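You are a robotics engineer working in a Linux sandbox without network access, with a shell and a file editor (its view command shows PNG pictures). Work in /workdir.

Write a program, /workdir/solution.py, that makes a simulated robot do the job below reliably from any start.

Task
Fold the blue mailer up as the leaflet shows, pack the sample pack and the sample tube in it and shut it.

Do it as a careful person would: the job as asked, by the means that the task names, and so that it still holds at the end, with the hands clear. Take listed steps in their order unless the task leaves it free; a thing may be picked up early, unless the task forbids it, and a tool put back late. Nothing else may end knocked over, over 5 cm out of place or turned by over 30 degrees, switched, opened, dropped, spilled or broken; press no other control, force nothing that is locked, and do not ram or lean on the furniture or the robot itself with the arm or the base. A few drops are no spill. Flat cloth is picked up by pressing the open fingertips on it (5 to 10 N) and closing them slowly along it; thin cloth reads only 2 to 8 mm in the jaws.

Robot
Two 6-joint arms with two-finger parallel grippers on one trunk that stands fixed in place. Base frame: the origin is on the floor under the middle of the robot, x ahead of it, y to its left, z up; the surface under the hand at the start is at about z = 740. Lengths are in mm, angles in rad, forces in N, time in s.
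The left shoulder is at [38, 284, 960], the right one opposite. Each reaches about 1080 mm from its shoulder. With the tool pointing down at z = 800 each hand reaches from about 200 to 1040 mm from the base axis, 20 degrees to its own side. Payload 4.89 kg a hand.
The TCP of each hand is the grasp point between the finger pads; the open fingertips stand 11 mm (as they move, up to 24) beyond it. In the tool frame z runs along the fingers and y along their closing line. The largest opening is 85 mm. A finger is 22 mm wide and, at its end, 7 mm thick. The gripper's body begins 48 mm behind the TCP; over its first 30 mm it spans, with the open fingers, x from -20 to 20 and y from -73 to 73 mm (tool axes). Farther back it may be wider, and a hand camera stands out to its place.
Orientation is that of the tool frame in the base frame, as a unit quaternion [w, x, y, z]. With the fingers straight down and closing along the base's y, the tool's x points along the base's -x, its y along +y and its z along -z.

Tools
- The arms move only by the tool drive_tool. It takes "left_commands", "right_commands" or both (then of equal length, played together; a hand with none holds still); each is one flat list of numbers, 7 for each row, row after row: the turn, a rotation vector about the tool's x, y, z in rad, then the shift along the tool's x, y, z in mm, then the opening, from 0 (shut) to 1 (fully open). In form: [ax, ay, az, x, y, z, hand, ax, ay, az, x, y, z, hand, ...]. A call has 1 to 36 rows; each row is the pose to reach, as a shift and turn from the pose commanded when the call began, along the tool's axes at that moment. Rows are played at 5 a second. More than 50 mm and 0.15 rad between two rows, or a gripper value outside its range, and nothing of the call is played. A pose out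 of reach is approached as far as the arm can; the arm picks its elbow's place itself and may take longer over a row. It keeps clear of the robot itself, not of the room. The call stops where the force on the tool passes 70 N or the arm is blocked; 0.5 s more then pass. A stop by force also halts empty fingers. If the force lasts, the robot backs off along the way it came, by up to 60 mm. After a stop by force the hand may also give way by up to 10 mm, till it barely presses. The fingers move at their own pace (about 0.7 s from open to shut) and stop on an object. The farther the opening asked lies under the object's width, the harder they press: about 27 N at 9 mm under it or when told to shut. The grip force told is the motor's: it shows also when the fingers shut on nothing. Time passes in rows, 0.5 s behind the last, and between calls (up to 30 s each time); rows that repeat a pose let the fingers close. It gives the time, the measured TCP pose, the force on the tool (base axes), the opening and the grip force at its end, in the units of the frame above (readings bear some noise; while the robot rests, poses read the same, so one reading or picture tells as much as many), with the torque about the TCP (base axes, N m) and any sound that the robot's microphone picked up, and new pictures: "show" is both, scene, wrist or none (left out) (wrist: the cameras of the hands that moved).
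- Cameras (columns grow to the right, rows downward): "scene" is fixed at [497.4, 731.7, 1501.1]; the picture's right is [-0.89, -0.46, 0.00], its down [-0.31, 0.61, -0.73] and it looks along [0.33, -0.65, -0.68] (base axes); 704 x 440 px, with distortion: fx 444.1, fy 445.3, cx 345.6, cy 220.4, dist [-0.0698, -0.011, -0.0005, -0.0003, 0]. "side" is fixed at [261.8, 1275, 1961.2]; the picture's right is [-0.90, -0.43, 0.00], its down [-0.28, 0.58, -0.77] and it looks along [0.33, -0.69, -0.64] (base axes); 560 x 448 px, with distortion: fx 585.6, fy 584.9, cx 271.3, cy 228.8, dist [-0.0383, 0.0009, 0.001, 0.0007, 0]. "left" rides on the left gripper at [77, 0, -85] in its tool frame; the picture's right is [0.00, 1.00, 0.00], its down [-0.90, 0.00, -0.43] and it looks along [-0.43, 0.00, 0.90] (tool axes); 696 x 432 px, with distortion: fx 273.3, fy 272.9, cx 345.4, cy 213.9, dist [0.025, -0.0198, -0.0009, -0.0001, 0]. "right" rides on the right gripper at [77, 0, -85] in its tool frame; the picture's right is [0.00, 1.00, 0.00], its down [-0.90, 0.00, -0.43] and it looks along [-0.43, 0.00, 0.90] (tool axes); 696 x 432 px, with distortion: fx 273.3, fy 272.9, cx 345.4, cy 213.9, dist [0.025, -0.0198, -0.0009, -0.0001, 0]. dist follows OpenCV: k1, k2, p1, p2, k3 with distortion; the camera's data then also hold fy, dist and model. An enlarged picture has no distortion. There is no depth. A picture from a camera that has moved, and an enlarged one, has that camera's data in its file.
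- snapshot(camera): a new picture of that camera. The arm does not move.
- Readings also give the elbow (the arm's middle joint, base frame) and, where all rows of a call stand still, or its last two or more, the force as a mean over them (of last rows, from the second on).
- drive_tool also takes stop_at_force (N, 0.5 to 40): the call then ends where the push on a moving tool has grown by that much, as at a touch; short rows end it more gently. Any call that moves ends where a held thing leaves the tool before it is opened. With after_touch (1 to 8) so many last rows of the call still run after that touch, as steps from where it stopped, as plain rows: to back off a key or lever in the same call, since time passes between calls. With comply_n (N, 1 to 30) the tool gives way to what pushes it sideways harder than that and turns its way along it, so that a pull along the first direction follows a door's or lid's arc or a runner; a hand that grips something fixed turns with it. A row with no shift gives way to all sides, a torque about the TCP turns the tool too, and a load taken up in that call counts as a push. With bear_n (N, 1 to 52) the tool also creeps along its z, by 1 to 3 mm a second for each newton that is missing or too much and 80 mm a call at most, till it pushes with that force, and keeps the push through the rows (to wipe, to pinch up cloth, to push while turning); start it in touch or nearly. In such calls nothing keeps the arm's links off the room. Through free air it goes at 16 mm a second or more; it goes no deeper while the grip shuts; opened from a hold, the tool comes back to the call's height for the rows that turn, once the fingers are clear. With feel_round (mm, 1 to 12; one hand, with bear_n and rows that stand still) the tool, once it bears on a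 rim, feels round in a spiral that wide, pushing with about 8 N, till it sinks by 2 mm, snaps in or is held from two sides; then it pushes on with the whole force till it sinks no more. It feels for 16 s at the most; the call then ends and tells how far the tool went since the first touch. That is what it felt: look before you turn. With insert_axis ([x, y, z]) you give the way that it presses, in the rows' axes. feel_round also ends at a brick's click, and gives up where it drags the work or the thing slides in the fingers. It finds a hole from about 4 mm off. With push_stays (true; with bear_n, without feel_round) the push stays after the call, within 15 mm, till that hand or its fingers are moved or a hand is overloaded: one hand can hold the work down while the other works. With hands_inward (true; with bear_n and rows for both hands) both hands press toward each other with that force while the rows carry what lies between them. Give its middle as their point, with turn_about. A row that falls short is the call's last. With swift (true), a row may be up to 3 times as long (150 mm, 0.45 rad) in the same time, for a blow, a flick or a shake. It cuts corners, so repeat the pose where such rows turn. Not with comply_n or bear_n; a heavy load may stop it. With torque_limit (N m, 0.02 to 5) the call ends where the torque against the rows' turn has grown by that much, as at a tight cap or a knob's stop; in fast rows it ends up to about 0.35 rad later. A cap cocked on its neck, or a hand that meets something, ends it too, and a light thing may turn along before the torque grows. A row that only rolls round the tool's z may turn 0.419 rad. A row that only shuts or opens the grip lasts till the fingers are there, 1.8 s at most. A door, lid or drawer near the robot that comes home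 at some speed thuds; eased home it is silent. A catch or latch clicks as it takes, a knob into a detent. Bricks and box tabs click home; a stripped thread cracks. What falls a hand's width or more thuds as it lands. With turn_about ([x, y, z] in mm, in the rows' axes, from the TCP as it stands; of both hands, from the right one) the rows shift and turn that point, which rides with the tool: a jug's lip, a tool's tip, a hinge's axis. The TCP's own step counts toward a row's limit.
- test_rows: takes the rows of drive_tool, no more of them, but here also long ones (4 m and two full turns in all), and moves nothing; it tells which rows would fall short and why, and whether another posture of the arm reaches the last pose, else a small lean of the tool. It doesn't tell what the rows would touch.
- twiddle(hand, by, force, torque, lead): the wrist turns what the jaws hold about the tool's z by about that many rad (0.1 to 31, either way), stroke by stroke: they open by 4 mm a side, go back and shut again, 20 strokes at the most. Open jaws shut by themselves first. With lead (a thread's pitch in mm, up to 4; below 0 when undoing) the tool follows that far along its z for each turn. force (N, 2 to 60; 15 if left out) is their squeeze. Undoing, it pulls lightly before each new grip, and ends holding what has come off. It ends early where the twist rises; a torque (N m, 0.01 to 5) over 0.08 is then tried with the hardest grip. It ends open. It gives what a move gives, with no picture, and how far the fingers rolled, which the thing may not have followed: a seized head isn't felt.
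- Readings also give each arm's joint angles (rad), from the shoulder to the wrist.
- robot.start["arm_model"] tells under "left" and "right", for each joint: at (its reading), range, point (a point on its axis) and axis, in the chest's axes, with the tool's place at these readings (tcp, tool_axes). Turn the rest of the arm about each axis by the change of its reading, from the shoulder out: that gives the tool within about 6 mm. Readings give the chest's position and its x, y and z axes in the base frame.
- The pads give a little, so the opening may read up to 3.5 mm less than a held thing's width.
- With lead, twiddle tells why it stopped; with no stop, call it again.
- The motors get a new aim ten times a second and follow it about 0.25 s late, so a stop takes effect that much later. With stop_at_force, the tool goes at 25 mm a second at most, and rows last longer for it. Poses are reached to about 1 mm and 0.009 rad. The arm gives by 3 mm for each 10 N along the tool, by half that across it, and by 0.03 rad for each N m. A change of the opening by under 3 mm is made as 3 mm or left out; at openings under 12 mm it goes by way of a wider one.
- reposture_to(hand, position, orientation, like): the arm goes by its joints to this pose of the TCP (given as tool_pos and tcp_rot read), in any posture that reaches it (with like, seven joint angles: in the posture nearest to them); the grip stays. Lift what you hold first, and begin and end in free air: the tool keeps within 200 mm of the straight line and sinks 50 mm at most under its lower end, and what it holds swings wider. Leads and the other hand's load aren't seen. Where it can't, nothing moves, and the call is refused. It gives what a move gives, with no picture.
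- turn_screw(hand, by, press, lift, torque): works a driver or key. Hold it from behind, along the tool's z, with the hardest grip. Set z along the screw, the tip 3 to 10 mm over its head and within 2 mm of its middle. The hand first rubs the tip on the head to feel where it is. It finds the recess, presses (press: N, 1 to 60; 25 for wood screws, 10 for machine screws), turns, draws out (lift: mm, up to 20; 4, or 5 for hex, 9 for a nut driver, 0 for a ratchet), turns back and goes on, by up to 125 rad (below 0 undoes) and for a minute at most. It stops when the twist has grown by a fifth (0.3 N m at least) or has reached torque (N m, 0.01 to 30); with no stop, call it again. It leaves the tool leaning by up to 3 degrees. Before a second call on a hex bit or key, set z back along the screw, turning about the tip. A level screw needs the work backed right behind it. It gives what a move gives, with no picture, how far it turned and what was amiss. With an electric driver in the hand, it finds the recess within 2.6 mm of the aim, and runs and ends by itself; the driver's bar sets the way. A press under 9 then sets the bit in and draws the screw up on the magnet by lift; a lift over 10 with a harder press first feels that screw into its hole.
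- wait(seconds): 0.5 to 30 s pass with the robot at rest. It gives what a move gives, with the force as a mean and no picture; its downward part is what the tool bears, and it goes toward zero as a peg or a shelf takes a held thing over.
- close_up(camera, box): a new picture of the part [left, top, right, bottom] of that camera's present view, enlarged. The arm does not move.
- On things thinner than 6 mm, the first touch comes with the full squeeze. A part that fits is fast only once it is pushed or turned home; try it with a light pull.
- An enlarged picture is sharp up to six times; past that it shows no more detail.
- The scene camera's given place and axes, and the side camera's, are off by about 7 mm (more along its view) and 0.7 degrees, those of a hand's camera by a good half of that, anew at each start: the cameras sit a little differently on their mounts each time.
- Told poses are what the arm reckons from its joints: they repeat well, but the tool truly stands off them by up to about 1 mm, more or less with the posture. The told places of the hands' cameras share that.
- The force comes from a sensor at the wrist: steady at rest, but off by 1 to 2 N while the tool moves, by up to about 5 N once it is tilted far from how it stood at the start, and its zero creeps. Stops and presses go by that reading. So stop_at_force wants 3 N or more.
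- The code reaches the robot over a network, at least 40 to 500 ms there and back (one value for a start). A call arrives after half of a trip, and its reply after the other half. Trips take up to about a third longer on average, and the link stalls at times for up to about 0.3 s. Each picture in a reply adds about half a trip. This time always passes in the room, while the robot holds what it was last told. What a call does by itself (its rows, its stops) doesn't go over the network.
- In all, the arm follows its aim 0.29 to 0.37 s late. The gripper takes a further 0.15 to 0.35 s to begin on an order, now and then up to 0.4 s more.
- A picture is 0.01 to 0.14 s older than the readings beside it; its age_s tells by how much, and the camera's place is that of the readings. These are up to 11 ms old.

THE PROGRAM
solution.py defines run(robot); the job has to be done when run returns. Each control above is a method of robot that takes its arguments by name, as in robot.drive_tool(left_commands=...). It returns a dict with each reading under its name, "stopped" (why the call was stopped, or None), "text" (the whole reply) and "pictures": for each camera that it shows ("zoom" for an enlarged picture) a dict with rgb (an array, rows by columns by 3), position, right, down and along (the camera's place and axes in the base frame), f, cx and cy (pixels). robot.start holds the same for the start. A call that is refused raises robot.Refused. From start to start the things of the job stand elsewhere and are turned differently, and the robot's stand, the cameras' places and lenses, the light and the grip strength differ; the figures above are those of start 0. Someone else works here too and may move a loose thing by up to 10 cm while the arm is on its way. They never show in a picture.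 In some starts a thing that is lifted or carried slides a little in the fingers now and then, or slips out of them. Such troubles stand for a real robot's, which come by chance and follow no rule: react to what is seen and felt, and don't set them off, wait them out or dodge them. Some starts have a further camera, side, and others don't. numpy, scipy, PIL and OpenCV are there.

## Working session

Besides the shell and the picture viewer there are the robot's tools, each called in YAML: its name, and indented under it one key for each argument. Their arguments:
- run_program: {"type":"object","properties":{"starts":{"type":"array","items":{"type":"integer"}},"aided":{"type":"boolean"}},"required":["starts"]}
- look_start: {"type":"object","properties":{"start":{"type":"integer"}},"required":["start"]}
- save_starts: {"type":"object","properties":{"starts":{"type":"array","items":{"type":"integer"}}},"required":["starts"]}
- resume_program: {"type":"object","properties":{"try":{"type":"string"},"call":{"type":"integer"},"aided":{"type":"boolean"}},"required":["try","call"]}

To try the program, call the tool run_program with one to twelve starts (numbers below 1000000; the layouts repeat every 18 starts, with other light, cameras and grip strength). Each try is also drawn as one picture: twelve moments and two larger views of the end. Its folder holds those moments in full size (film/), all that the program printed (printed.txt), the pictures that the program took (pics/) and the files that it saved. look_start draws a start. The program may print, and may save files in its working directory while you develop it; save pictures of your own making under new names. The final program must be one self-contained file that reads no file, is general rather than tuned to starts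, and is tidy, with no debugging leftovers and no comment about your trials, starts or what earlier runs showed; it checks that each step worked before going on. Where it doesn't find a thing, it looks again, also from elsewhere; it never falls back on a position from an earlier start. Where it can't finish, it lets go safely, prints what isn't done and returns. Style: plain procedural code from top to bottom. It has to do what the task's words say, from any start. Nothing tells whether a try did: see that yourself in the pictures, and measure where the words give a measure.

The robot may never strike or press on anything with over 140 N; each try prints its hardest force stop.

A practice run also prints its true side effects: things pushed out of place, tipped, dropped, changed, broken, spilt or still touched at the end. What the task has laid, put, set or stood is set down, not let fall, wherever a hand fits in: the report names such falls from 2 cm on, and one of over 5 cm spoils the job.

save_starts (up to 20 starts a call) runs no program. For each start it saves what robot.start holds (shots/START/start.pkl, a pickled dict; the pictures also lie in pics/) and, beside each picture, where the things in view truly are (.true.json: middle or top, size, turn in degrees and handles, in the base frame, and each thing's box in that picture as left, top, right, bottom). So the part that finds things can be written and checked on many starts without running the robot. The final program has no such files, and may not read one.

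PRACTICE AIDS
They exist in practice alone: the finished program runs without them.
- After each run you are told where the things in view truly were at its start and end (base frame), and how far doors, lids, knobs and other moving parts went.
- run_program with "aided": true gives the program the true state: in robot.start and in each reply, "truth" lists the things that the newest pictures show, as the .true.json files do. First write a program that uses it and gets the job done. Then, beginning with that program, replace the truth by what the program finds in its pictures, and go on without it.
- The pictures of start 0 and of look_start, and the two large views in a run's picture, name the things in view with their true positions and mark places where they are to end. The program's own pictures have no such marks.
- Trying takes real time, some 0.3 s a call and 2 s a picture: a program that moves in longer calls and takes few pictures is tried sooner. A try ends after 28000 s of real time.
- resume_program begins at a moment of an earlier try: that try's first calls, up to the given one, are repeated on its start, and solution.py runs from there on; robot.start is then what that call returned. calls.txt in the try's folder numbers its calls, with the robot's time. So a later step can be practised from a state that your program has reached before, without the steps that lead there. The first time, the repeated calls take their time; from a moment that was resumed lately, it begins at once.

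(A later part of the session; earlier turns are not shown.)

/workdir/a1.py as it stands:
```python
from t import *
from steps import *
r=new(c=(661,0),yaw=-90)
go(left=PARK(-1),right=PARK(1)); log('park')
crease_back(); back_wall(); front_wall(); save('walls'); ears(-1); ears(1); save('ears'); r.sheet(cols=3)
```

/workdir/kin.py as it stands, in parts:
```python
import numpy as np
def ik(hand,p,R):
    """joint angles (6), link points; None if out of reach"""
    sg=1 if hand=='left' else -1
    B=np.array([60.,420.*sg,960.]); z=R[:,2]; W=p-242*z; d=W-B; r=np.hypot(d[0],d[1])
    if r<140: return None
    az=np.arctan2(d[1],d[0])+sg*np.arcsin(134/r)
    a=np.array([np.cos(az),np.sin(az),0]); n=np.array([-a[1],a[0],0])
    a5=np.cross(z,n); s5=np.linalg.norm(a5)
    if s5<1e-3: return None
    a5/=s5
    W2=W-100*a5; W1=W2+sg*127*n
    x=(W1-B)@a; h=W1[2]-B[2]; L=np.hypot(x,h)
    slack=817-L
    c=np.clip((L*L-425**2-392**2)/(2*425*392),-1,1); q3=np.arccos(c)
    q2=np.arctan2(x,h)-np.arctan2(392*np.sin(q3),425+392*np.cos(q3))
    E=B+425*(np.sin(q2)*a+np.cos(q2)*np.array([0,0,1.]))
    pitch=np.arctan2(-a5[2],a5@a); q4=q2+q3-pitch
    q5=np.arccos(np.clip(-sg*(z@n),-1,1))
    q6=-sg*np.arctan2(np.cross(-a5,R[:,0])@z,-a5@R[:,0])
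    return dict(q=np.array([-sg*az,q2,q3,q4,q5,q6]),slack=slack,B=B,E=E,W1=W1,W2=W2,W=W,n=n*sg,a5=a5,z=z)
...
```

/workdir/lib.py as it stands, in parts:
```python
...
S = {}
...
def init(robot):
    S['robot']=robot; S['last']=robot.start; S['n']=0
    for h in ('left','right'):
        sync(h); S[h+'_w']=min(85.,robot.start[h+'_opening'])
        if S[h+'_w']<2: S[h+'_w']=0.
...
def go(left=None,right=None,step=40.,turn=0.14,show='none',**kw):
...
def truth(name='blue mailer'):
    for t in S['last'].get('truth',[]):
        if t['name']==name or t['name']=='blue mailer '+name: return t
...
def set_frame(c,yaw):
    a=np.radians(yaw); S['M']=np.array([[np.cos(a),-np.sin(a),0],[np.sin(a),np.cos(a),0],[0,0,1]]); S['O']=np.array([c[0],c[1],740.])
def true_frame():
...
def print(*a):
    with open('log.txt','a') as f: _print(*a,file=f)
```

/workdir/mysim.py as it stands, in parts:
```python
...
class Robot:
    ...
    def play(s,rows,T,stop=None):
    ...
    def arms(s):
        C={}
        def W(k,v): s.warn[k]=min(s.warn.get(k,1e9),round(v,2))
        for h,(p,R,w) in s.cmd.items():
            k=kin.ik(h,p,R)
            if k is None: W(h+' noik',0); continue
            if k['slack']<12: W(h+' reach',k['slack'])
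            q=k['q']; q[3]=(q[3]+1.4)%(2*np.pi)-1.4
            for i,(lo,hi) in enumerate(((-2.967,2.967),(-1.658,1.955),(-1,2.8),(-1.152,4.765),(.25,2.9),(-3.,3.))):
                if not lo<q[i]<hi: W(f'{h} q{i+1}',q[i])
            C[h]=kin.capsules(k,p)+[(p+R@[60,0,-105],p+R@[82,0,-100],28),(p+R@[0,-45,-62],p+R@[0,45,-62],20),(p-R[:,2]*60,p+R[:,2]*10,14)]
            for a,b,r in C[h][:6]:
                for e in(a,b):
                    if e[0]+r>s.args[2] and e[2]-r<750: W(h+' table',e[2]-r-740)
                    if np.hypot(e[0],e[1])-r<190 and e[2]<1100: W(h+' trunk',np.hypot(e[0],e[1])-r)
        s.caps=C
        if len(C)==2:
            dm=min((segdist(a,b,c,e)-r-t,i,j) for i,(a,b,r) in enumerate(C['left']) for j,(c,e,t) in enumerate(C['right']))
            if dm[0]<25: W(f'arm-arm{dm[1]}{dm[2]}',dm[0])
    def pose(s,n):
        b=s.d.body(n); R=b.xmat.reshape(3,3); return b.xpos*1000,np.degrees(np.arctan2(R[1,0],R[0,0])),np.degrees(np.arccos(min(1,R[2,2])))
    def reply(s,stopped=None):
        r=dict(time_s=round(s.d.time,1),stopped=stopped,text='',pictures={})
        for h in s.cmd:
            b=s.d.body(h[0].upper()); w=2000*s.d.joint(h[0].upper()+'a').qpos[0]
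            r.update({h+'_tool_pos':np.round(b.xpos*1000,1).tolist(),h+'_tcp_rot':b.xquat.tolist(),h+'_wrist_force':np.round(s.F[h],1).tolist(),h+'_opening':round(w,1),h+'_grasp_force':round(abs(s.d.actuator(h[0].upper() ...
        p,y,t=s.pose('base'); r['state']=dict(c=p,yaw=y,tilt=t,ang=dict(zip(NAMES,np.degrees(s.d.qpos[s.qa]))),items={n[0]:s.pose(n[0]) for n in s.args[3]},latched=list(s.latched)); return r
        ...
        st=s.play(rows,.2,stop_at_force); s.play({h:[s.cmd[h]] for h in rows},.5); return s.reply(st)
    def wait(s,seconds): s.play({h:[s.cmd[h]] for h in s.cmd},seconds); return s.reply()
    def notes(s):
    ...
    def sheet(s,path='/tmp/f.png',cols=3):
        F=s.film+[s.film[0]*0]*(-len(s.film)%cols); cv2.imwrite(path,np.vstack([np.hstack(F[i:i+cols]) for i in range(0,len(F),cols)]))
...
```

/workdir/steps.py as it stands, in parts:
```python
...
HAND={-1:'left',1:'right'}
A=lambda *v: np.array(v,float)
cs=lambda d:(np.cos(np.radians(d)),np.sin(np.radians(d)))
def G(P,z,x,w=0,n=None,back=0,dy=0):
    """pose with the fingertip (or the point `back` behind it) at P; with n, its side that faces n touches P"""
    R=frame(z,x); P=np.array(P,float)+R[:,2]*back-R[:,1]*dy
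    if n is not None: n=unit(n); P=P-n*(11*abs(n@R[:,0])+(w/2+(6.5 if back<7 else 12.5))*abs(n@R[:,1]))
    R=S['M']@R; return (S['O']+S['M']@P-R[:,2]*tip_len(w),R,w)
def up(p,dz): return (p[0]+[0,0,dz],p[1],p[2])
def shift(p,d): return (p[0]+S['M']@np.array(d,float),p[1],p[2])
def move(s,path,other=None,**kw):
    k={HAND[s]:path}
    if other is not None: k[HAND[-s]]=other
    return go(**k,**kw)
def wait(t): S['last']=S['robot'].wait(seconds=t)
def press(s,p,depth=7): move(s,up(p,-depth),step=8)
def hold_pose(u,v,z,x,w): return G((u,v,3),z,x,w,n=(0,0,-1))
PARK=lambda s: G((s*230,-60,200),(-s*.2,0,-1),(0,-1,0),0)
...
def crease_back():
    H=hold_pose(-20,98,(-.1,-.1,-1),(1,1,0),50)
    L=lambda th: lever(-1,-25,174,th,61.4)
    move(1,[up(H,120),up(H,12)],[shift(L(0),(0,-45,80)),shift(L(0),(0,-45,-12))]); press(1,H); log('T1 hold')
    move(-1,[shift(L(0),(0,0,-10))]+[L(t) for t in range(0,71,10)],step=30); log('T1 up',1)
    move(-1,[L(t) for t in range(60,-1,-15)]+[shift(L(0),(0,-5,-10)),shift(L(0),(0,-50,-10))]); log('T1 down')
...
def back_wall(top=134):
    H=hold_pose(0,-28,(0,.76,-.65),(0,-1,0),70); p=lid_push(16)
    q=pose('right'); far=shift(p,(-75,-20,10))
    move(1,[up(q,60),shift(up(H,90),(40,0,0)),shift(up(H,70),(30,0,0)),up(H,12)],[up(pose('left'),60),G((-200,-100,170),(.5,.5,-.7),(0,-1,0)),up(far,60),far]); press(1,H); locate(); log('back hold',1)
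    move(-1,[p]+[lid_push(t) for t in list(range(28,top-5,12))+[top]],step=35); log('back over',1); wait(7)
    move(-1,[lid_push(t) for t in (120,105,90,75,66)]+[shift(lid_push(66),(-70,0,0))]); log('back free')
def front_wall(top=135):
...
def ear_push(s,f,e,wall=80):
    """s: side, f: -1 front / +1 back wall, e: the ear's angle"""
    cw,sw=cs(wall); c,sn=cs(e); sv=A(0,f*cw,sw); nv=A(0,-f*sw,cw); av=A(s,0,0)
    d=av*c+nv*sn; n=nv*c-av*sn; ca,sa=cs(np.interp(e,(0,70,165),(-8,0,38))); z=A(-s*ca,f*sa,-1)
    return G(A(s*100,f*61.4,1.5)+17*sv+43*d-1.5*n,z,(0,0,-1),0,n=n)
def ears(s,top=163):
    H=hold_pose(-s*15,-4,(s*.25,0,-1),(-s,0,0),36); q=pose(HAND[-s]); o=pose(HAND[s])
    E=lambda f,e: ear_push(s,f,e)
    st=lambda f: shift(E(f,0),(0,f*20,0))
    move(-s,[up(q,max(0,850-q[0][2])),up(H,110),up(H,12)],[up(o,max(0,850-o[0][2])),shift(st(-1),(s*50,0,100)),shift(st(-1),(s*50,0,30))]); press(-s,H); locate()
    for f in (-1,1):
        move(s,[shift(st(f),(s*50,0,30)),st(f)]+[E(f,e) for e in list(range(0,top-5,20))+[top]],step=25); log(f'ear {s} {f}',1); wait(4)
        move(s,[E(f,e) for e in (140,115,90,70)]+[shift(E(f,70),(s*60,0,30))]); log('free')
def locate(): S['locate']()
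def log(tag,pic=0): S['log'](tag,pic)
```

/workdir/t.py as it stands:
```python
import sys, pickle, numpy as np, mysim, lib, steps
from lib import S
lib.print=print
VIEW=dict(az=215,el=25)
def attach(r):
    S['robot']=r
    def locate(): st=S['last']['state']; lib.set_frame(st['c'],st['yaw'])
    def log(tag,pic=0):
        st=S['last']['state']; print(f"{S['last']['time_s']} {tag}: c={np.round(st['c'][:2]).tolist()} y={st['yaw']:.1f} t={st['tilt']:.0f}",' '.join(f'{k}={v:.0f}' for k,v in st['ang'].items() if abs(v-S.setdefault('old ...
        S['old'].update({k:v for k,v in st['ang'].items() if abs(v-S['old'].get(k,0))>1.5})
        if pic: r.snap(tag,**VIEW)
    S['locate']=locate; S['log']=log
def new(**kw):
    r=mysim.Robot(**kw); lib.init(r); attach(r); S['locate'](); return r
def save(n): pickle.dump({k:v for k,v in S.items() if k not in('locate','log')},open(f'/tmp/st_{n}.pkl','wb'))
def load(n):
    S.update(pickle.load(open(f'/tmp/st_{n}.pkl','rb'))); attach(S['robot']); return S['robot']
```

```bash
cd /workdir; python3 - <<'EOF'
s=open('steps.py').read()
s=s.replace("z=A(-s*ca,f*sa,-1)","z=A(-s*ca,f*sa,-np.interp(e,(70,165),(1.1,1.5)))")
s=s.replace("def locate():",'''def lifted(h,z=900):
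    p=pose(h); return up(p,max(0,z-p[0][2]))
def slide(d,wall=77):
    c,sn=cs(wall); sv=A(0,-c,sn); P=lambda r,w: G(A(30,-61.4,1.5)+r*sv,-sv,(1,0,0),w)
    move(1,[lifted('right'),P(110,36),P(42,36)],[lifted('left'),PARK(-1)]); move(1,[P(42,0)]*2); log('pinch')
    move(1,shift(P(42,0),d),step=25); move(1,[shift(P(42,30),d)]*2); move(1,shift(P(120,30),d)); log('slid')
def roll_pose(s,rho,w,v=-36):
    c,sn=cs(rho); c2,s2=cs(rho/2); d=A(s*c,0,sn)
    return G(A(s*(166.4+6.6*c2),v,1.5+6.6*s2)+40*d,(0,1,0),-d,w)
def both(f,**kw): return go(left=f(-1),right=f(1),**kw)
def roll(top=155):
    both(lambda s:[lifted(HAND[s]),G((s*213,-150,120),(0,.7,-.7),(-s,-.3,-.3),40),roll_pose(s,0,40,-110),roll_pose(s,0,40)]); log('roll at')
    both(lambda s:[roll_pose(s,0,0)]*2)
    both(lambda s:[roll_pose(s,a,0) for a in np.linspace(0,top,21)[1:]],turn=.15); log('rolled',1); wait(7)
    both(lambda s:[roll_pose(s,a,0) for a in np.linspace(top,95,9)[1:]],turn=.15); both(lambda s:[roll_pose(s,95,30)]*2)
    both(lambda s:[roll_pose(s,95,30,-100),G((s*200,-130,130),(0,.7,-.7),(0,-1,0),30)]); log('roll free')
def fork(s,u,v,z,e,w):
    c,sn=cs(e); return G(A(s*u,v,z)+A(-s*sn,0,c)*w/2,(-s*c,0,-sn),(0,-1,0),w)
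def side(s,pull=0):
    F=lambda *a: fork(s,*a)
    def arc(th,v): c,sn=cs(th); return F(103.2+53*c+1.5*sn,v,1.5+53*sn-1.5*c,np.interp(th,(20,90),(28,40)),85)
    if pull:
        H=lambda z,w: G((-s*98,0,z),(0,0,-1),(-s,0,0),w)
        move(-s,[lifted(HAND[-s]),H(110,85),H(72,85)],[lifted(HAND[s]),F(240,-47,70,35,85),F(225,-47,18,28,85)])
        move(-s,H(63,85),step=5); log('touch')
        for z,w in ((61,74),(59,64),(57,54)): move(-s,H(z,w))
        log('pulled',1)
    else:
        H=hold_pose(-s*25,12,(s*.25,0,-1),(-s,0,0),24)
        move(-s,[lifted(HAND[-s]),up(H,110),up(H,12)],[lifted(HAND[s]),F(240,-47,70,35,85),F(225,-47,18,28,85)]); press(-s,H)
    locate()
    move(s,[F(176,-47,-10,28,85),F(160,-47,-6,28,85),arc(10,-47),arc(25,-40)]+[arc(t,-10) for t in (40,55,70,82,90)],step=15); log('outer up',1)
    move(s,[F(104.7,-10,52,50,50)]*3); move(s,[F(104.7,-10,48,62,44),F(104.7,-10,38,78,38),F(104.7,-10,20,90,38)],step=8); log('inner down',1)
    for w in (28,19,10): move(s,F(104.7,-10,18,90,w))
    move(s,[G((s*99.9,-10,17),(0,0,-1),(0,-1,0),0)]*3); log('pinched'); print(S['last'][HAND[s]+'_opening'])
    move(s,[G((s*99.9,-10,17),(0,0,-1),(0,-1,0),30)]*2); move(s,G((s*99.9,-10,110),(0,0,-1),(0,-1,0),30),up(pose(HAND[-s]),40)); log('side free')
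def locate():''')
open('steps.py','w').write(s)
EOF
python3 a1.py | tail -8 | cut -c1-200; cat > a2.py <<'EOF'
from t import *
from steps import *
r=load('ears'); VIEW.update(az=190,el=25)
locate(); slide((0,-55,0)); locate(); roll(); save('roll'); locate(); side(-1,int(sys.argv[1])); side(1); save('box'); r.sheet(cols=4)
EOF
python3 a2.py 0;  python3 a2.py 1 | tail -13
```

```text
63.8 ear -1 -1: c=[663.0, -0.0] y=-90.6 t=0 fw=71 lfe=158 | Laback-lfe:2 Lapad-lfe:2 Lbpad-lfe:2 Rapad-base:12 Rbpad-base:12
70.3 free: c=[663.0, -0.0] y=-90.6 t=0 fw=76 lfe=89 | Lapad-lfe:0.4 Lbpad-lfe:1.4 Rapad-base:10 Rbpad-base:10
75.2 ear -1 1: c=[663.0, -0.0] y=-90.6 t=0 bw=70 lbe=157 | Lapad-lbe:2 Lbback-lbe:2 Lbfoll-lfe:0.4 Lbpad-lbe:2 Rapad-base:10 Rbpad-base:10
81.7 free: c=[663.0, -0.0] y=-90.6 t=0 bw=73 lfe=80 lbe=88 | Lapad-lbe:1.4 Lbfoll-lfe:0.4 Rapad-base:10 Rbpad-base:10
89.6 ear 1 -1: c=[663.0, -0.0] y=-90.6 t=0 fw=72 rfe=158 | Lapad-base:12 Lbpad-base:12 Rapad-rfe:2 Rbback-rfe:2 Rbpad-rfe:2
96.1 free: c=[663.0, -0.0] y=-90.6 t=0 fw=76 rfe=89 | Lapad-base:10 Lbpad-base:10 Rapad-rfe:1.4 Rbpad-rfe:0.3
101.0 ear 1 1: c=[663.0, -0.0] y=-90.6 t=0 bw=69 rbe=157 | Lapad-base:10 Lbpad-base:10 Raback-rbe:2 Rafoll-rfe:0.4 Rapad-rbe:2 Rbpad-rbe:2
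107.5 free: c=[663.0, -0.0] y=-90.6 t=0 bw=73 rfe=80 rbe=88 | Lapad-base:10 Lbpad-base:10 Rafoll-rfe:0.3 Rapad-rbe:0.2 Rbpad-rbe:2
112.5 pinch: c=[663.0, -0.0] y=-90.6 t=0  | Rapad-fw:9 Rbpad-fw:9
115.4 slid: c=[608.0, 1.0] y=-90.6 t=0  | Rapad-fw:9 Rbpad-fw:9
121.9 roll at: c=[608.0, 1.0] y=-90.6 t=0  |  WARN{'left q4': -1.37, 'right q4': -1.39}
127.3 rolled: c=[608.0, 1.0] y=-90.6 t=0 lwt=70 liw=84 rwt=70 riw=84 | Lapad-liw:14 Lbpad-liw:11 Rapad-riw:13 Rbpad-riw:14 WARN{'left q4': -1.39, 'right q4': -1.4, 'arm-arm11': 17.9}
139.4 roll free: c=[608.0, 1.0] y=-90.6 t=0 lwt=41 liw=49 rwt=41 riw=49 | Lapad-liw:12 Lbpad-liw:10 Rapad-riw:10 Rbpad-riw:11 WARN{'left q4': -1.4, 'right q4': -1.4, 'arm-arm11': 17.9}
148.3 outer up: c=[608.0, 0.0] y=-90.7 t=0 lfe=91 lbe=92 low=88 | Lapad-low:5 Lapad-lwt:4 Rapad-base:12 Rbpad-base:12 lbe-lwt:0.3 lfe-low:0.2 lfe-lwt:0.6
151.5 inner down: c=[608.0, 0.0] y=-90.6 t=0 bw=75 lfe=93 low=91 lwt=29 liw=105 | Lapad-low:5 Lbpad-liw:42 Rapad-base:11 Rbpad-base:11 lbe-liw:462 lbe-low:10 lbe-lwt:336 lfe-liw:13 lfe-low:7 lfe-lwt:9
154.7 pinched: c=[608.0, 3.0] y=-90.8 t=0 fw=80 bw=80 lid=-3 lfe=89 lbe=89 low=89 lwt=51 liw=110 | Lapad-low:19 Lbpad-liw:44 Rapad-base:19 Rbcoup-lid:5 Rbpad-base:11 lbe-liw:449 lbe-low:10 lbe-lwt:364 lfe-liw:115 lfe-low:16 lfe-lwt:124
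23.6
156.7 side free: c=[605.0, 23.0] y=-91.5 t=16 lid=-0 lwt=54 liw=90 | Lapad-low:20 Lbpad-liw:31 Rapad-base:21 Rbcoup-lid:7 Rbpad-base:2 lbe-liw:210 lbe-low:7 lbe-lwt:286 lfe-liw:101 lfe-low:8 lfe-lwt:128
  STOP force left
  STOP force left
169.8 outer up: c=[544.0, 71.0] y=154.7 t=12 fw=84 bw=85 lid=5 lwt=90 rlw=91 row=5 | Lalink-fw:3 Lalink-low:81 Lalink-lwt:33 Lapad-low:51 Lbfoll-fw:3 Lblink-fw:13 Lbox-llw:2 Lbpad-liw:59 Raback-rlw:5 Rapad-lid:18 Rapad-rlw:15 Rbback-tf:0.9 Rblink-rlw:1.3 Rbpad-riw:9 Rbpad-tf:1.3 bw-liw:5 bw-lwt:11 lbe-liw:17 lbe-low:13 lbe-lwt:35 lfe-liw:21 lfe-low:26 lfe-lwt:10 liw-llw:4 llw-lwt:7 WARN{'right trunk': 100.59}
173.0 inner down: c=[543.0, 67.0] y=157.0 t=14 rlw=59 | Lapad-low:0.9 Lbpad-liw:0.6 Rblink-rlw:2 lbe-low:0.4 lbe-lwt:2 lfe-low:0.2 lfe-lwt:1.2 WARN{'right trunk': 168.35, 'arm-arm45': -46.47, 'arm-arm44': -38.63}
176.2 pinched: c=[543.0, 67.0] y=157.0 t=14  | Lbpad-liw:0.6 lbe-lwt:1.1 lfe-low:0.2 lfe-lwt:1.0 WARN{'arm-arm45': -44.76}
0.0
178.2 side free: c=[574.0, 43.0] y=171.5 t=38  | Lapad-low:3 Lbpad-liw:3 Rbpad-rfe:0.2 lbe-liw:0.4 lbe-low:0.5 lbe-lwt:2 lfe-liw:0.4 lfe-low:0.6 lfe-lwt:2 WARN{'arm-arm45': -40.2, 'arm-arm44': -42.11}
144.0 touch: c=[608.0, 1.0] y=-90.6 t=0  | Rapad-rfe:3 Rbpad-rbe:11
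146.1 pulled: c=[608.0, 1.0] y=-90.6 t=0 fw=90 bw=89 | Rapad-rfe:3 Rbcoup-lid:0.2 Rbpad-rbe:12
150.2 outer up: c=[613.0, -11.0] y=-92.0 t=8 bw=91 lid=-2 lfe=88 low=50 rfe=114 rbe=116 row=8 | Lacoup-liw:4 Lapad-low:9 Lapad-lwt:2 Lblink-liw:0.5 Rapad-rfe:8 Rbcoup-lid:2 Rbpad-rbe:9 lfe-low:4
153.4 inner down: c=[613.0, -13.0] y=-91.7 t=0 lid=0 lbe=137 low=65 lwt=24 liw=94 rfe=98 rbe=88 row=3 | Lapad-low:27 Lapad-lwt:27 Lbpad-lfe:4 Lbpad-liw:27 Rapad-rfe:8 Rbcoup-lid:2 Rbpad-rbe:7 lbe-liw:20 lfe-liw:27 lfe-low:0.9
156.6 pinched: c=[614.0, -6.0] y=-91.6 t=1 bw=81 lbe=90 low=62 liw=90 rfe=81 rbe=85 | Lapad-low:2 Lapad-lwt:28 Lbcoup-liw:0.5 Lbfoll-liw:25 Lbpad-liw:31 Rapad-rfe:10 Rbpad-rbe:0.3 lbe-liw:29 lfe-liw:4 lfe-low:0.5
53.7
158.6 side free: c=[615.0, -5.0] y=-90.6 t=22 fw=78 bw=73 lfe=78 lbe=88 low=35 lwt=22 liw=97 rbe=88 | Lapad-lwt:29 Lbcoup-liw:4 Lbfoll-liw:28 Lbpad-lfe:0.5 Rapad-rfe:6 lbe-liw:4 lbe-low:0.9 lfe-liw:2 lfe-low:0.9
  STOP force left
171.7 outer up: c=[511.0, 15.0] y=-178.8 t=33 fw=85 bw=37 lfe=59 low=14 lwt=37 liw=89 | Lapad-low:7 Lapad-lwt:28 Lbcoup-liw:89 Lbfoll-lfe:7 Lbfoll-liw:31 Lbpad-lfe:36 Rbfoll-lid:1.2 Rbfoll-tf:1.0 Rbox-tf:0.5 lfe-liw:89 lfe-low:11 WARN{'right trunk': 60.29}
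174.9 inner down: c=[509.0, 16.0] y=-178.9 t=32 low=12 lwt=41 liw=85 | Lapad-lwt:29 Lbcoup-liw:76 Lbfoll-lfe:8 Lbfoll-liw:12 Lbpad-lfe:34 lfe-liw:74 lfe-low:15 WARN{'right trunk': 147.77}
178.1 pinched: c=[507.0, 17.0] y=-178.9 t=32 fw=87 lfe=57 low=10 lwt=44 liw=84 | Lapad-lwt:23 Lbcoup-liw:70 Lbfoll-lfe:12 Lbfoll-liw:12 Lbpad-lfe:30 lfe-liw:68 lfe-low:15
0.0
180.1 side free: c=[527.0, 24.0] y=-179.8 t=38 fw=75 lfe=64 low=20 lwt=32 | Lapad-lwt:29 Lbcoup-liw:64 Lbfoll-lfe:13 Lbfoll-liw:29 Lbpad-lfe:23 lfe-liw:61 lfe-low:14 WARN{'arm-arm46': 21.5}
```

```bash
cd /workdir; python3 - <<'EOF'
s=open('mysim.py').read()
s=s.replace("q[3]=(q[3]+1.4)%(2*np.pi)-1.4","q[3]=(q[3]+.8)%(2*np.pi)-.8")
s=s.replace("k=kin.ik(h,p,R)\n","k=kin.ik(h,p,R,getattr(s,'flip',{}).get(h,1))\n").replace("(.25,2.9),(-3.,3.))):\n                if not lo<q[i]<hi","(.25,2.9),(-3.,3.))):\n                if not lo<(abs(q[i]) if i==4 else q[i])<hi")
s=s.replace("    def wait(s,seconds)","""    def reposture_to(s,hand,position,orientation,like=None):
        q=orientation; b=(np.array(position,float),Rot.from_quat([q[1],q[2],q[3],q[0]]).as_matrix(),s.cmd[hand][2]); s.flip=getattr(s,'flip',{}); s.flip[hand]=1 if like[5]>0 else -1
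        s.play({hand:[b]},3); s.play({hand:[b]},.5); return s.reply()
    def wait(s,seconds)""")
open('mysim.py','w').write(s)
s=open('kin.py').read()
s=s.replace("def ik(hand,p,R):","def ik(hand,p,R,flip=1):").replace("a5/=s5","a5/=s5*flip").replace("q5=np.arccos(","q5=flip*np.arccos(")
open('kin.py','w').write(s)
s=open('steps.py').read()
s=s.replace("def locate():",'''def cage(c,yaw,dg):
    """dg=1: left finger in the back corner, right one in the front corner"""
    c0=S['O'][:2].copy(); y0=np.degrees(np.arctan2(S['M'][1,0],S['M'][0,0]))
    K=lambda s,o,z: G((s*(170.5+o),-s*dg*(70+o),z),(0,0,-1),(s,0,0),0)
    both(lambda s:[lifted(HAND[s]),K(s,10,110),K(s,10,12)]); both(lambda s:[K(s,10,.8),K(s,0,.8)],step=6); log('caged')
    P={-1:[],1:[]}
    for f in np.linspace(0,1,9)[1:]:
        set_frame(c0+(np.array(c)-c0)*f,y0+(yaw-y0)*f)
        for s in P: P[s].append(K(s,0,.8))
    both(lambda s:P[s],step=16,turn=.06); both(lambda s:[K(s,5,2),K(s,8,40),K(s,8,110)]); log('moved')
def locate():''')
open('steps.py','w').write(s)
EOF
cat > real.py <<'EOF'
import numpy as np, lib, steps
from lib import S, print
steps.print=print
def sh(n): return ''.join(w[0] for w in n.replace('blue mailer ','').split()).replace('tf','tf') if n!='blue mailer lid' else 'lid'
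def angs():
    tr=S['last'].get('truth',[]); a={sh(t['name']):t['now'] for t in tr if 'now' in t}
    return a
def log(tag,pic=0):
    r=S['last']
    if pic:
        q=S['robot'].snapshot(camera='scene'); S['n']+=1
        if 'truth' in q: r['truth']=q['truth']
    m=lib.truth(); a=angs(); old=S.setdefault('old',{}); ch={k:v for k,v in a.items() if abs(v-old.get(k,0))>1.5}; old.update(ch)
    F=' '.join(f"{h[0]}F={np.round(S['M'].T@r[h+'_wrist_force']).astype(int).tolist()} w={r[h+'_opening']:.0f}" for h in('left','right'))
    e=max(np.linalg.norm(np.array(r[h+'_tool_pos'])-S[h][0]) for h in('left','right'))
    print(f"[{S['n']}] {r['time_s']} {tag}:",(m['centre'][:2],m['yaw'],m['tilt']) if m else None,' '.join(f'{k}={v:.0f}' for k,v in ch.items()),'|',F,f'e={e:.0f}','miss',[k for k in('fw','bw','lid','tf') if k not in a])
    for l in r['text'].split('\n'):
        if ':' not in l or not any(l.startswith(k) for k in ('time_s','left_','right_','chest','left joints','right joints','truth')): print('      >',l[:200])
def locate():
    if lib.truth(): lib.true_frame()
def attach(robot):
    lib.init(robot); S['log']=log; S['locate']=locate; locate()
    ow=robot.wait
    def w(seconds): S['n']+=1; return ow(seconds=seconds)
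    steps.wait=lambda t: S.__setitem__('last',w(t))
EOF
cat > solution.py <<'EOF'
import sys
sys.path.insert(0,'/workdir')
import real
from steps import *
def run(robot):
    real.attach(robot)
    cage((661,0),-90,1); locate(); log('park',1)
    crease_back(); back_wall(); front_wall(); ears(-1); ears(1); log('end',1)
EOF
cat > a1.py <<'EOF'
from t import *
from steps import *
r=new()
cage((661,0),-90,1); locate()
crease_back(); back_wall(); front_wall(); save('walls'); ears(-1); ears(1); save('ears'); r.sheet(cols=3)
EOF
python3 a1.py | head -5
```

```text
6.0 caged: c=[704.0, 94.0] y=-87.0 t=0  | 
9.4 moved: c=[666.0, 0.0] y=-88.8 t=0  | Lapad-lbe:5 Lbpad-low:2 Rapad-rfe:3
14.0 T1 hold: c=[666.0, 0.0] y=-88.8 t=0  | Rapad-bw:11 Rbpad-bw:6 Rbpad-lid:6
17.7 T1 up: c=[706.0, 1.0] y=-88.8 t=69 fw=2 bw=69 | Laback-fw:2 Lapad-fw:2 Rapad-bw:11 Rbpad-bw:5 Rbpad-lid:6
20.6 T1 down: c=[674.0, 0.0] y=-88.8 t=29 fw=-0 bw=29 | Lapad-fw:1.2 Rapad-bw:10 Rbpad-bw:5 Rbpad-lid:5
```

run_program:
  starts: [16]
  aided: true

```text
start 16: the program ran to its end; ended at 128 s after 44 calls; force stops 1, the hardest at 80 N; side effects: sm box is still touched; picture: runs/015_start16/film.png
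truly, at the start (base frame, mm): blue mailer middle [704.0, 94.0, 741.0], turned -87.0 degrees; sample pack middle [906.0, 374.0, 749.0], turned 177.0 degrees; blue mailer inside top [708.0, 94.0, 743.0], turned -87.0 degrees; sample tube middle [719.0, -324.0, 748.0], turned -150.0 degrees; blue mailer left inner wall middle [691.0, 298.0, 741.0], turned to 0.0 degrees (shut 90.0, open 0.0); blue mailer left wall top middle [694.0, 263.0, 741.0], turned to 0.0 degrees (shut 90.0, open 0.0); blue mailer left outer wall middle [696.0, 229.0, 741.0], turned to 0.0 degrees (shut 90.0, open 0.0); blue mailer right inner wall middle [716.0, -110.0, 741.0], turned to 0.0 degrees (shut 90.0, open 0.0); blue mailer right front ear middle [620.0, -39.0, 741.0], turned to -0.0 degrees (shut 90.0, open 0.0); blue mailer left front ear middle [605.0, 215.0, 741.0], turned to -0.0 degrees (shut 90.0, open 0.0); blue mailer right wall top middle [714.0, -76.0, 741.0], turned to 0.0 degrees (shut 90.0, open 0.0); blue mailer left back ear middle [788.0, 227.0, 741.0], turned to 0.0 degrees (shut 90.0, open 0.0); blue mailer right outer wall middle [712.0, -41.0, 741.0], turned to 0.0 degrees (shut 90.0, open 0.0); blue mailer left lid wing middle [882.0, 220.0, 741.0], turned to 0.0 degrees (shut 90.0, open 0.0); blue mailer right back ear middle [803.0, -28.0, 741.0], turned to 0.0 degrees (shut 90.0, open 0.0); blue mailer front wall middle [611.0, 88.0, 741.0], turned to 0.0 degrees (shut 90.0, open 0.0)
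truly, at the end (base frame, mm): blue mailer middle [668.0, -2.0, 741.0], turned -85.0 degrees; sample pack middle [906.0, 374.0, 749.0], turned 177.0 degrees; blue mailer inside top [672.0, -2.0, 743.0], turned -85.0 degrees; sample tube middle [719.0, -324.0, 748.0], turned -150.0 degrees; blue mailer back wall middle [743.0, 5.0, 770.0], turned to 65.5 degrees (shut 90.0, open 0.0); blue mailer right inner wall middle [687.0, -205.0, 742.0], turned to 0.0 degrees (shut 90.0, open 0.0); blue mailer right wall top middle [684.0, -171.0, 741.0], turned to -0.0 degrees (shut 90.0, open 0.0); blue mailer left back ear middle [709.0, 100.0, 780.0], turned to 95.0 degrees (shut 90.0, open 0.0); blue mailer front wall middle [576.0, -10.0, 741.0], turned to -0.0 degrees (shut 90.0, open 0.0); blue mailer right outer wall middle [681.0, -136.0, 741.0], turned to 0.0 degrees (shut 90.0, open 0.0); blue mailer right back ear middle [726.0, -98.0, 780.0], turned to 88.6 degrees (shut 90.0, open 0.0); blue mailer left outer wall middle [656.0, 132.0, 742.0], turned to 0.3 degrees (shut 90.0, open 0.0); blue mailer right lid wing middle [791.0, -107.0, 855.0], turned to 0.0 degrees (shut 90.0, open 0.0); blue mailer lid middle [780.0, 8.0, 854.0], turned to 0.7 degrees (shut 90.0, open 0.0); blue mailer left front ear middle [566.0, 116.0, 742.0], turned to 1.2 degrees (shut 90.0, open 0.0); blue mailer left wall top middle [653.0, 167.0, 742.0], turned to 0.0 degrees (shut 90.0, open 0.0)
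truly, parts that move: blue mailer left inner wall turns from 90 (shut) to 0 (open) degrees: 0 at the start, 0 to 0 on the way, 0 at the end; blue mailer left wall top turns from 90 (shut) to 0 (open) degrees: 0 at the start, 0 to 0 on the way, 0 at the end; blue mailer left outer wall turns from 90 (shut) to 0 (open) degrees: 0 at the start, 0 to 0.5 on the way, 0.3 at the end; blue mailer right inner wall turns from 90 (shut) to 0 (open) degrees: 0 at the start, 0 to 0 on the way, 0 at the end; blue mailer right front ear turns from 90 (shut) to 0 (open) degrees: -0 at the start, -0 to 1.2 on the way, 1.2 at the end; blue mailer left front ear turns from 90 (shut) to 0 (open) degrees: -0 at the start, -0 to 1.2 on the way, 1.2 at the end; blue mailer right wall top turns from 90 (shut) to 0 (open) degrees: 0 at the start, 0 to 0 on the way, -0 at the end; blue mailer left back ear turns from 90 (shut) to 0 (open) degrees: 0 at the start, 0 to 163.1 on the way, 95 at the end
```

```bash
cd /workdir; cat runs/015_start16/log.txt | cut -c1-200
```

```text
[2] 5.8 caged: ([704.0, 94.0], -87.0, 0)  | lF=[0, 0, 0] w=0 rF=[0, 0, -1] w=0 e=1 miss ['bw', 'lid', 'tf']
[4] 9.7 moved: ([666.0, 0.0], -88.0, 0)  | lF=[0, 0, 0] w=0 rF=[0, 0, 0] w=0 e=1 miss ['lid', 'tf']
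[5] 9.7 park: ([666.0, 0.0], -88.0, 0)  | lF=[0, -1, 0] w=0 rF=[0, 0, 0] w=0 e=1 miss ['lid', 'tf']
[7] 15.3 T1 hold: ([666.0, 0.0], -88.0, 0)  | lF=[0, 4, -1] w=0 rF=[0, -2, 13] w=51 e=6 miss []
[9] 19.2 T1 up: ([705.0, 1.0], -88.0, 68) bw=68 fw=5 | lF=[0, 2, -3] w=0 rF=[0, -2, 14] w=51 e=6 miss ['tf']
[10] 22.6 T1 down: ([673.0, 0.0], -88.0, 27) bw=27 fw=1 | lF=[0, 4, -2] w=0 rF=[0, -1, 13] w=51 e=6 miss []
[13] 32.3 back hold: ([667.0, 2.0], -89.0, 0)  | lF=[-1, 1, -1] w=0 rF=[1, -2, 13] w=71 e=6 miss []
[15] 38.1 back over: ([667.0, 2.0], -89.0, 0) lid=8 bw=129 | lF=[0, 1, 0] w=0 rF=[0, -2, 13] w=71 e=6 miss []
[17] 49.7 back free: ([667.0, 2.0], -89.0, 0) bw=72 lid=1 | lF=[-1, 1, -1] w=0 rF=[1, -2, 14] w=71 e=6 miss []
  STOP stopped in row 3 (right hand): the held thing left the tool; the commanded pose is now the measured one
[19] 53.3 front hold: ([674.0, 1.0], -89.0, 0)  | lF=[0, 1, -2] w=0 rF=[0, -5, 12] w=72 e=6 miss ['tf']
  STOP stopped in row 18 (left hand): the force on the tool passed its limit at 80 N (the readings are from after the stop); the commanded pose is now the measured one
[21] 57.7 front over: ([672.0, 1.0], -88.0, 0) bw=70 | lF=[0, 2, 1] w=0 rF=[-1, 1, 2] w=70 e=7 miss ['tf']
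      > stops so far: 1, the hardest at 80 N
      > stopped in row 18 (left hand): the force on the tool passed its limit at 80 N (the readings are from after the stop); the commanded pose is now the measured one
[23] 67.7 front free: ([672.0, 1.0], -88.0, 0)  | lF=[-1, 3, -1] w=0 rF=[-1, 0, 4] w=70 e=7 miss ['tf']
      > stops so far: 1, the hardest at 80 N
[27] 77.7 ear -1 -1: ([672.0, 0.0], -88.0, 0)  | lF=[-1, -1, -1] w=0 rF=[-1, 0, 3] w=36 e=7 miss ['tf']
      > stops so far: 1, the hardest at 80 N
[29] 85.3 free: ([672.0, 0.0], -88.0, 0)  | lF=[0, 0, -1] w=0 rF=[1, 0, 4] w=36 e=7 miss ['tf']
      > stops so far: 1, the hardest at 80 N
[31] 90.5 ear -1 1: ([668.0, -2.0], -85.0, 0) lbe=163 bw=62 | lF=[-1, 0, -1] w=0 rF=[0, 0, 4] w=36 e=7 miss ['tf']
      > stops so far: 1, the hardest at 80 N
[33] 98.2 free: ([668.0, -2.0], -85.0, 0) lbe=95 | lF=[-1, 0, -1] w=0 rF=[1, 0, 4] w=36 e=7 miss ['tf']
      > stops so far: 1, the hardest at 80 N
[37] 106.9 ear 1 -1: ([668.0, -2.0], -85.0, 0)  | lF=[-1, -4, 15] w=37 rF=[0, 1, -1] w=0 e=7 miss ['tf']
      > stops so far: 1, the hardest at 80 N
[39] 115.4 free: ([668.0, -2.0], -85.0, 0)  | lF=[-1, -3, 15] w=37 rF=[0, 0, -1] w=0 e=7 miss ['tf']
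      > stops so far: 1, the hardest at 80 N
[41] 120.6 ear 1 1: ([668.0, -2.0], -85.0, 0) rbe=153 bw=66 | lF=[0, -4, 16] w=37 rF=[0, 0, 0] w=0 e=7 miss ['tf']
      > stops so far: 1, the hardest at 80 N
[43] 128.2 free: ([668.0, -2.0], -85.0, 0) rbe=89 | lF=[-2, -3, 15] w=37 rF=[0, 0, -1] w=0 e=7 miss ['tf']
      > stops so far: 1, the hardest at 80 N
[44] 128.2 end: ([668.0, -2.0], -85.0, 0)  | lF=[-2, -3, 15] w=37 rF=[0, 0, -1] w=0 e=7 miss ['tf']
      > stops so far: 1, the hardest at 80 N
```

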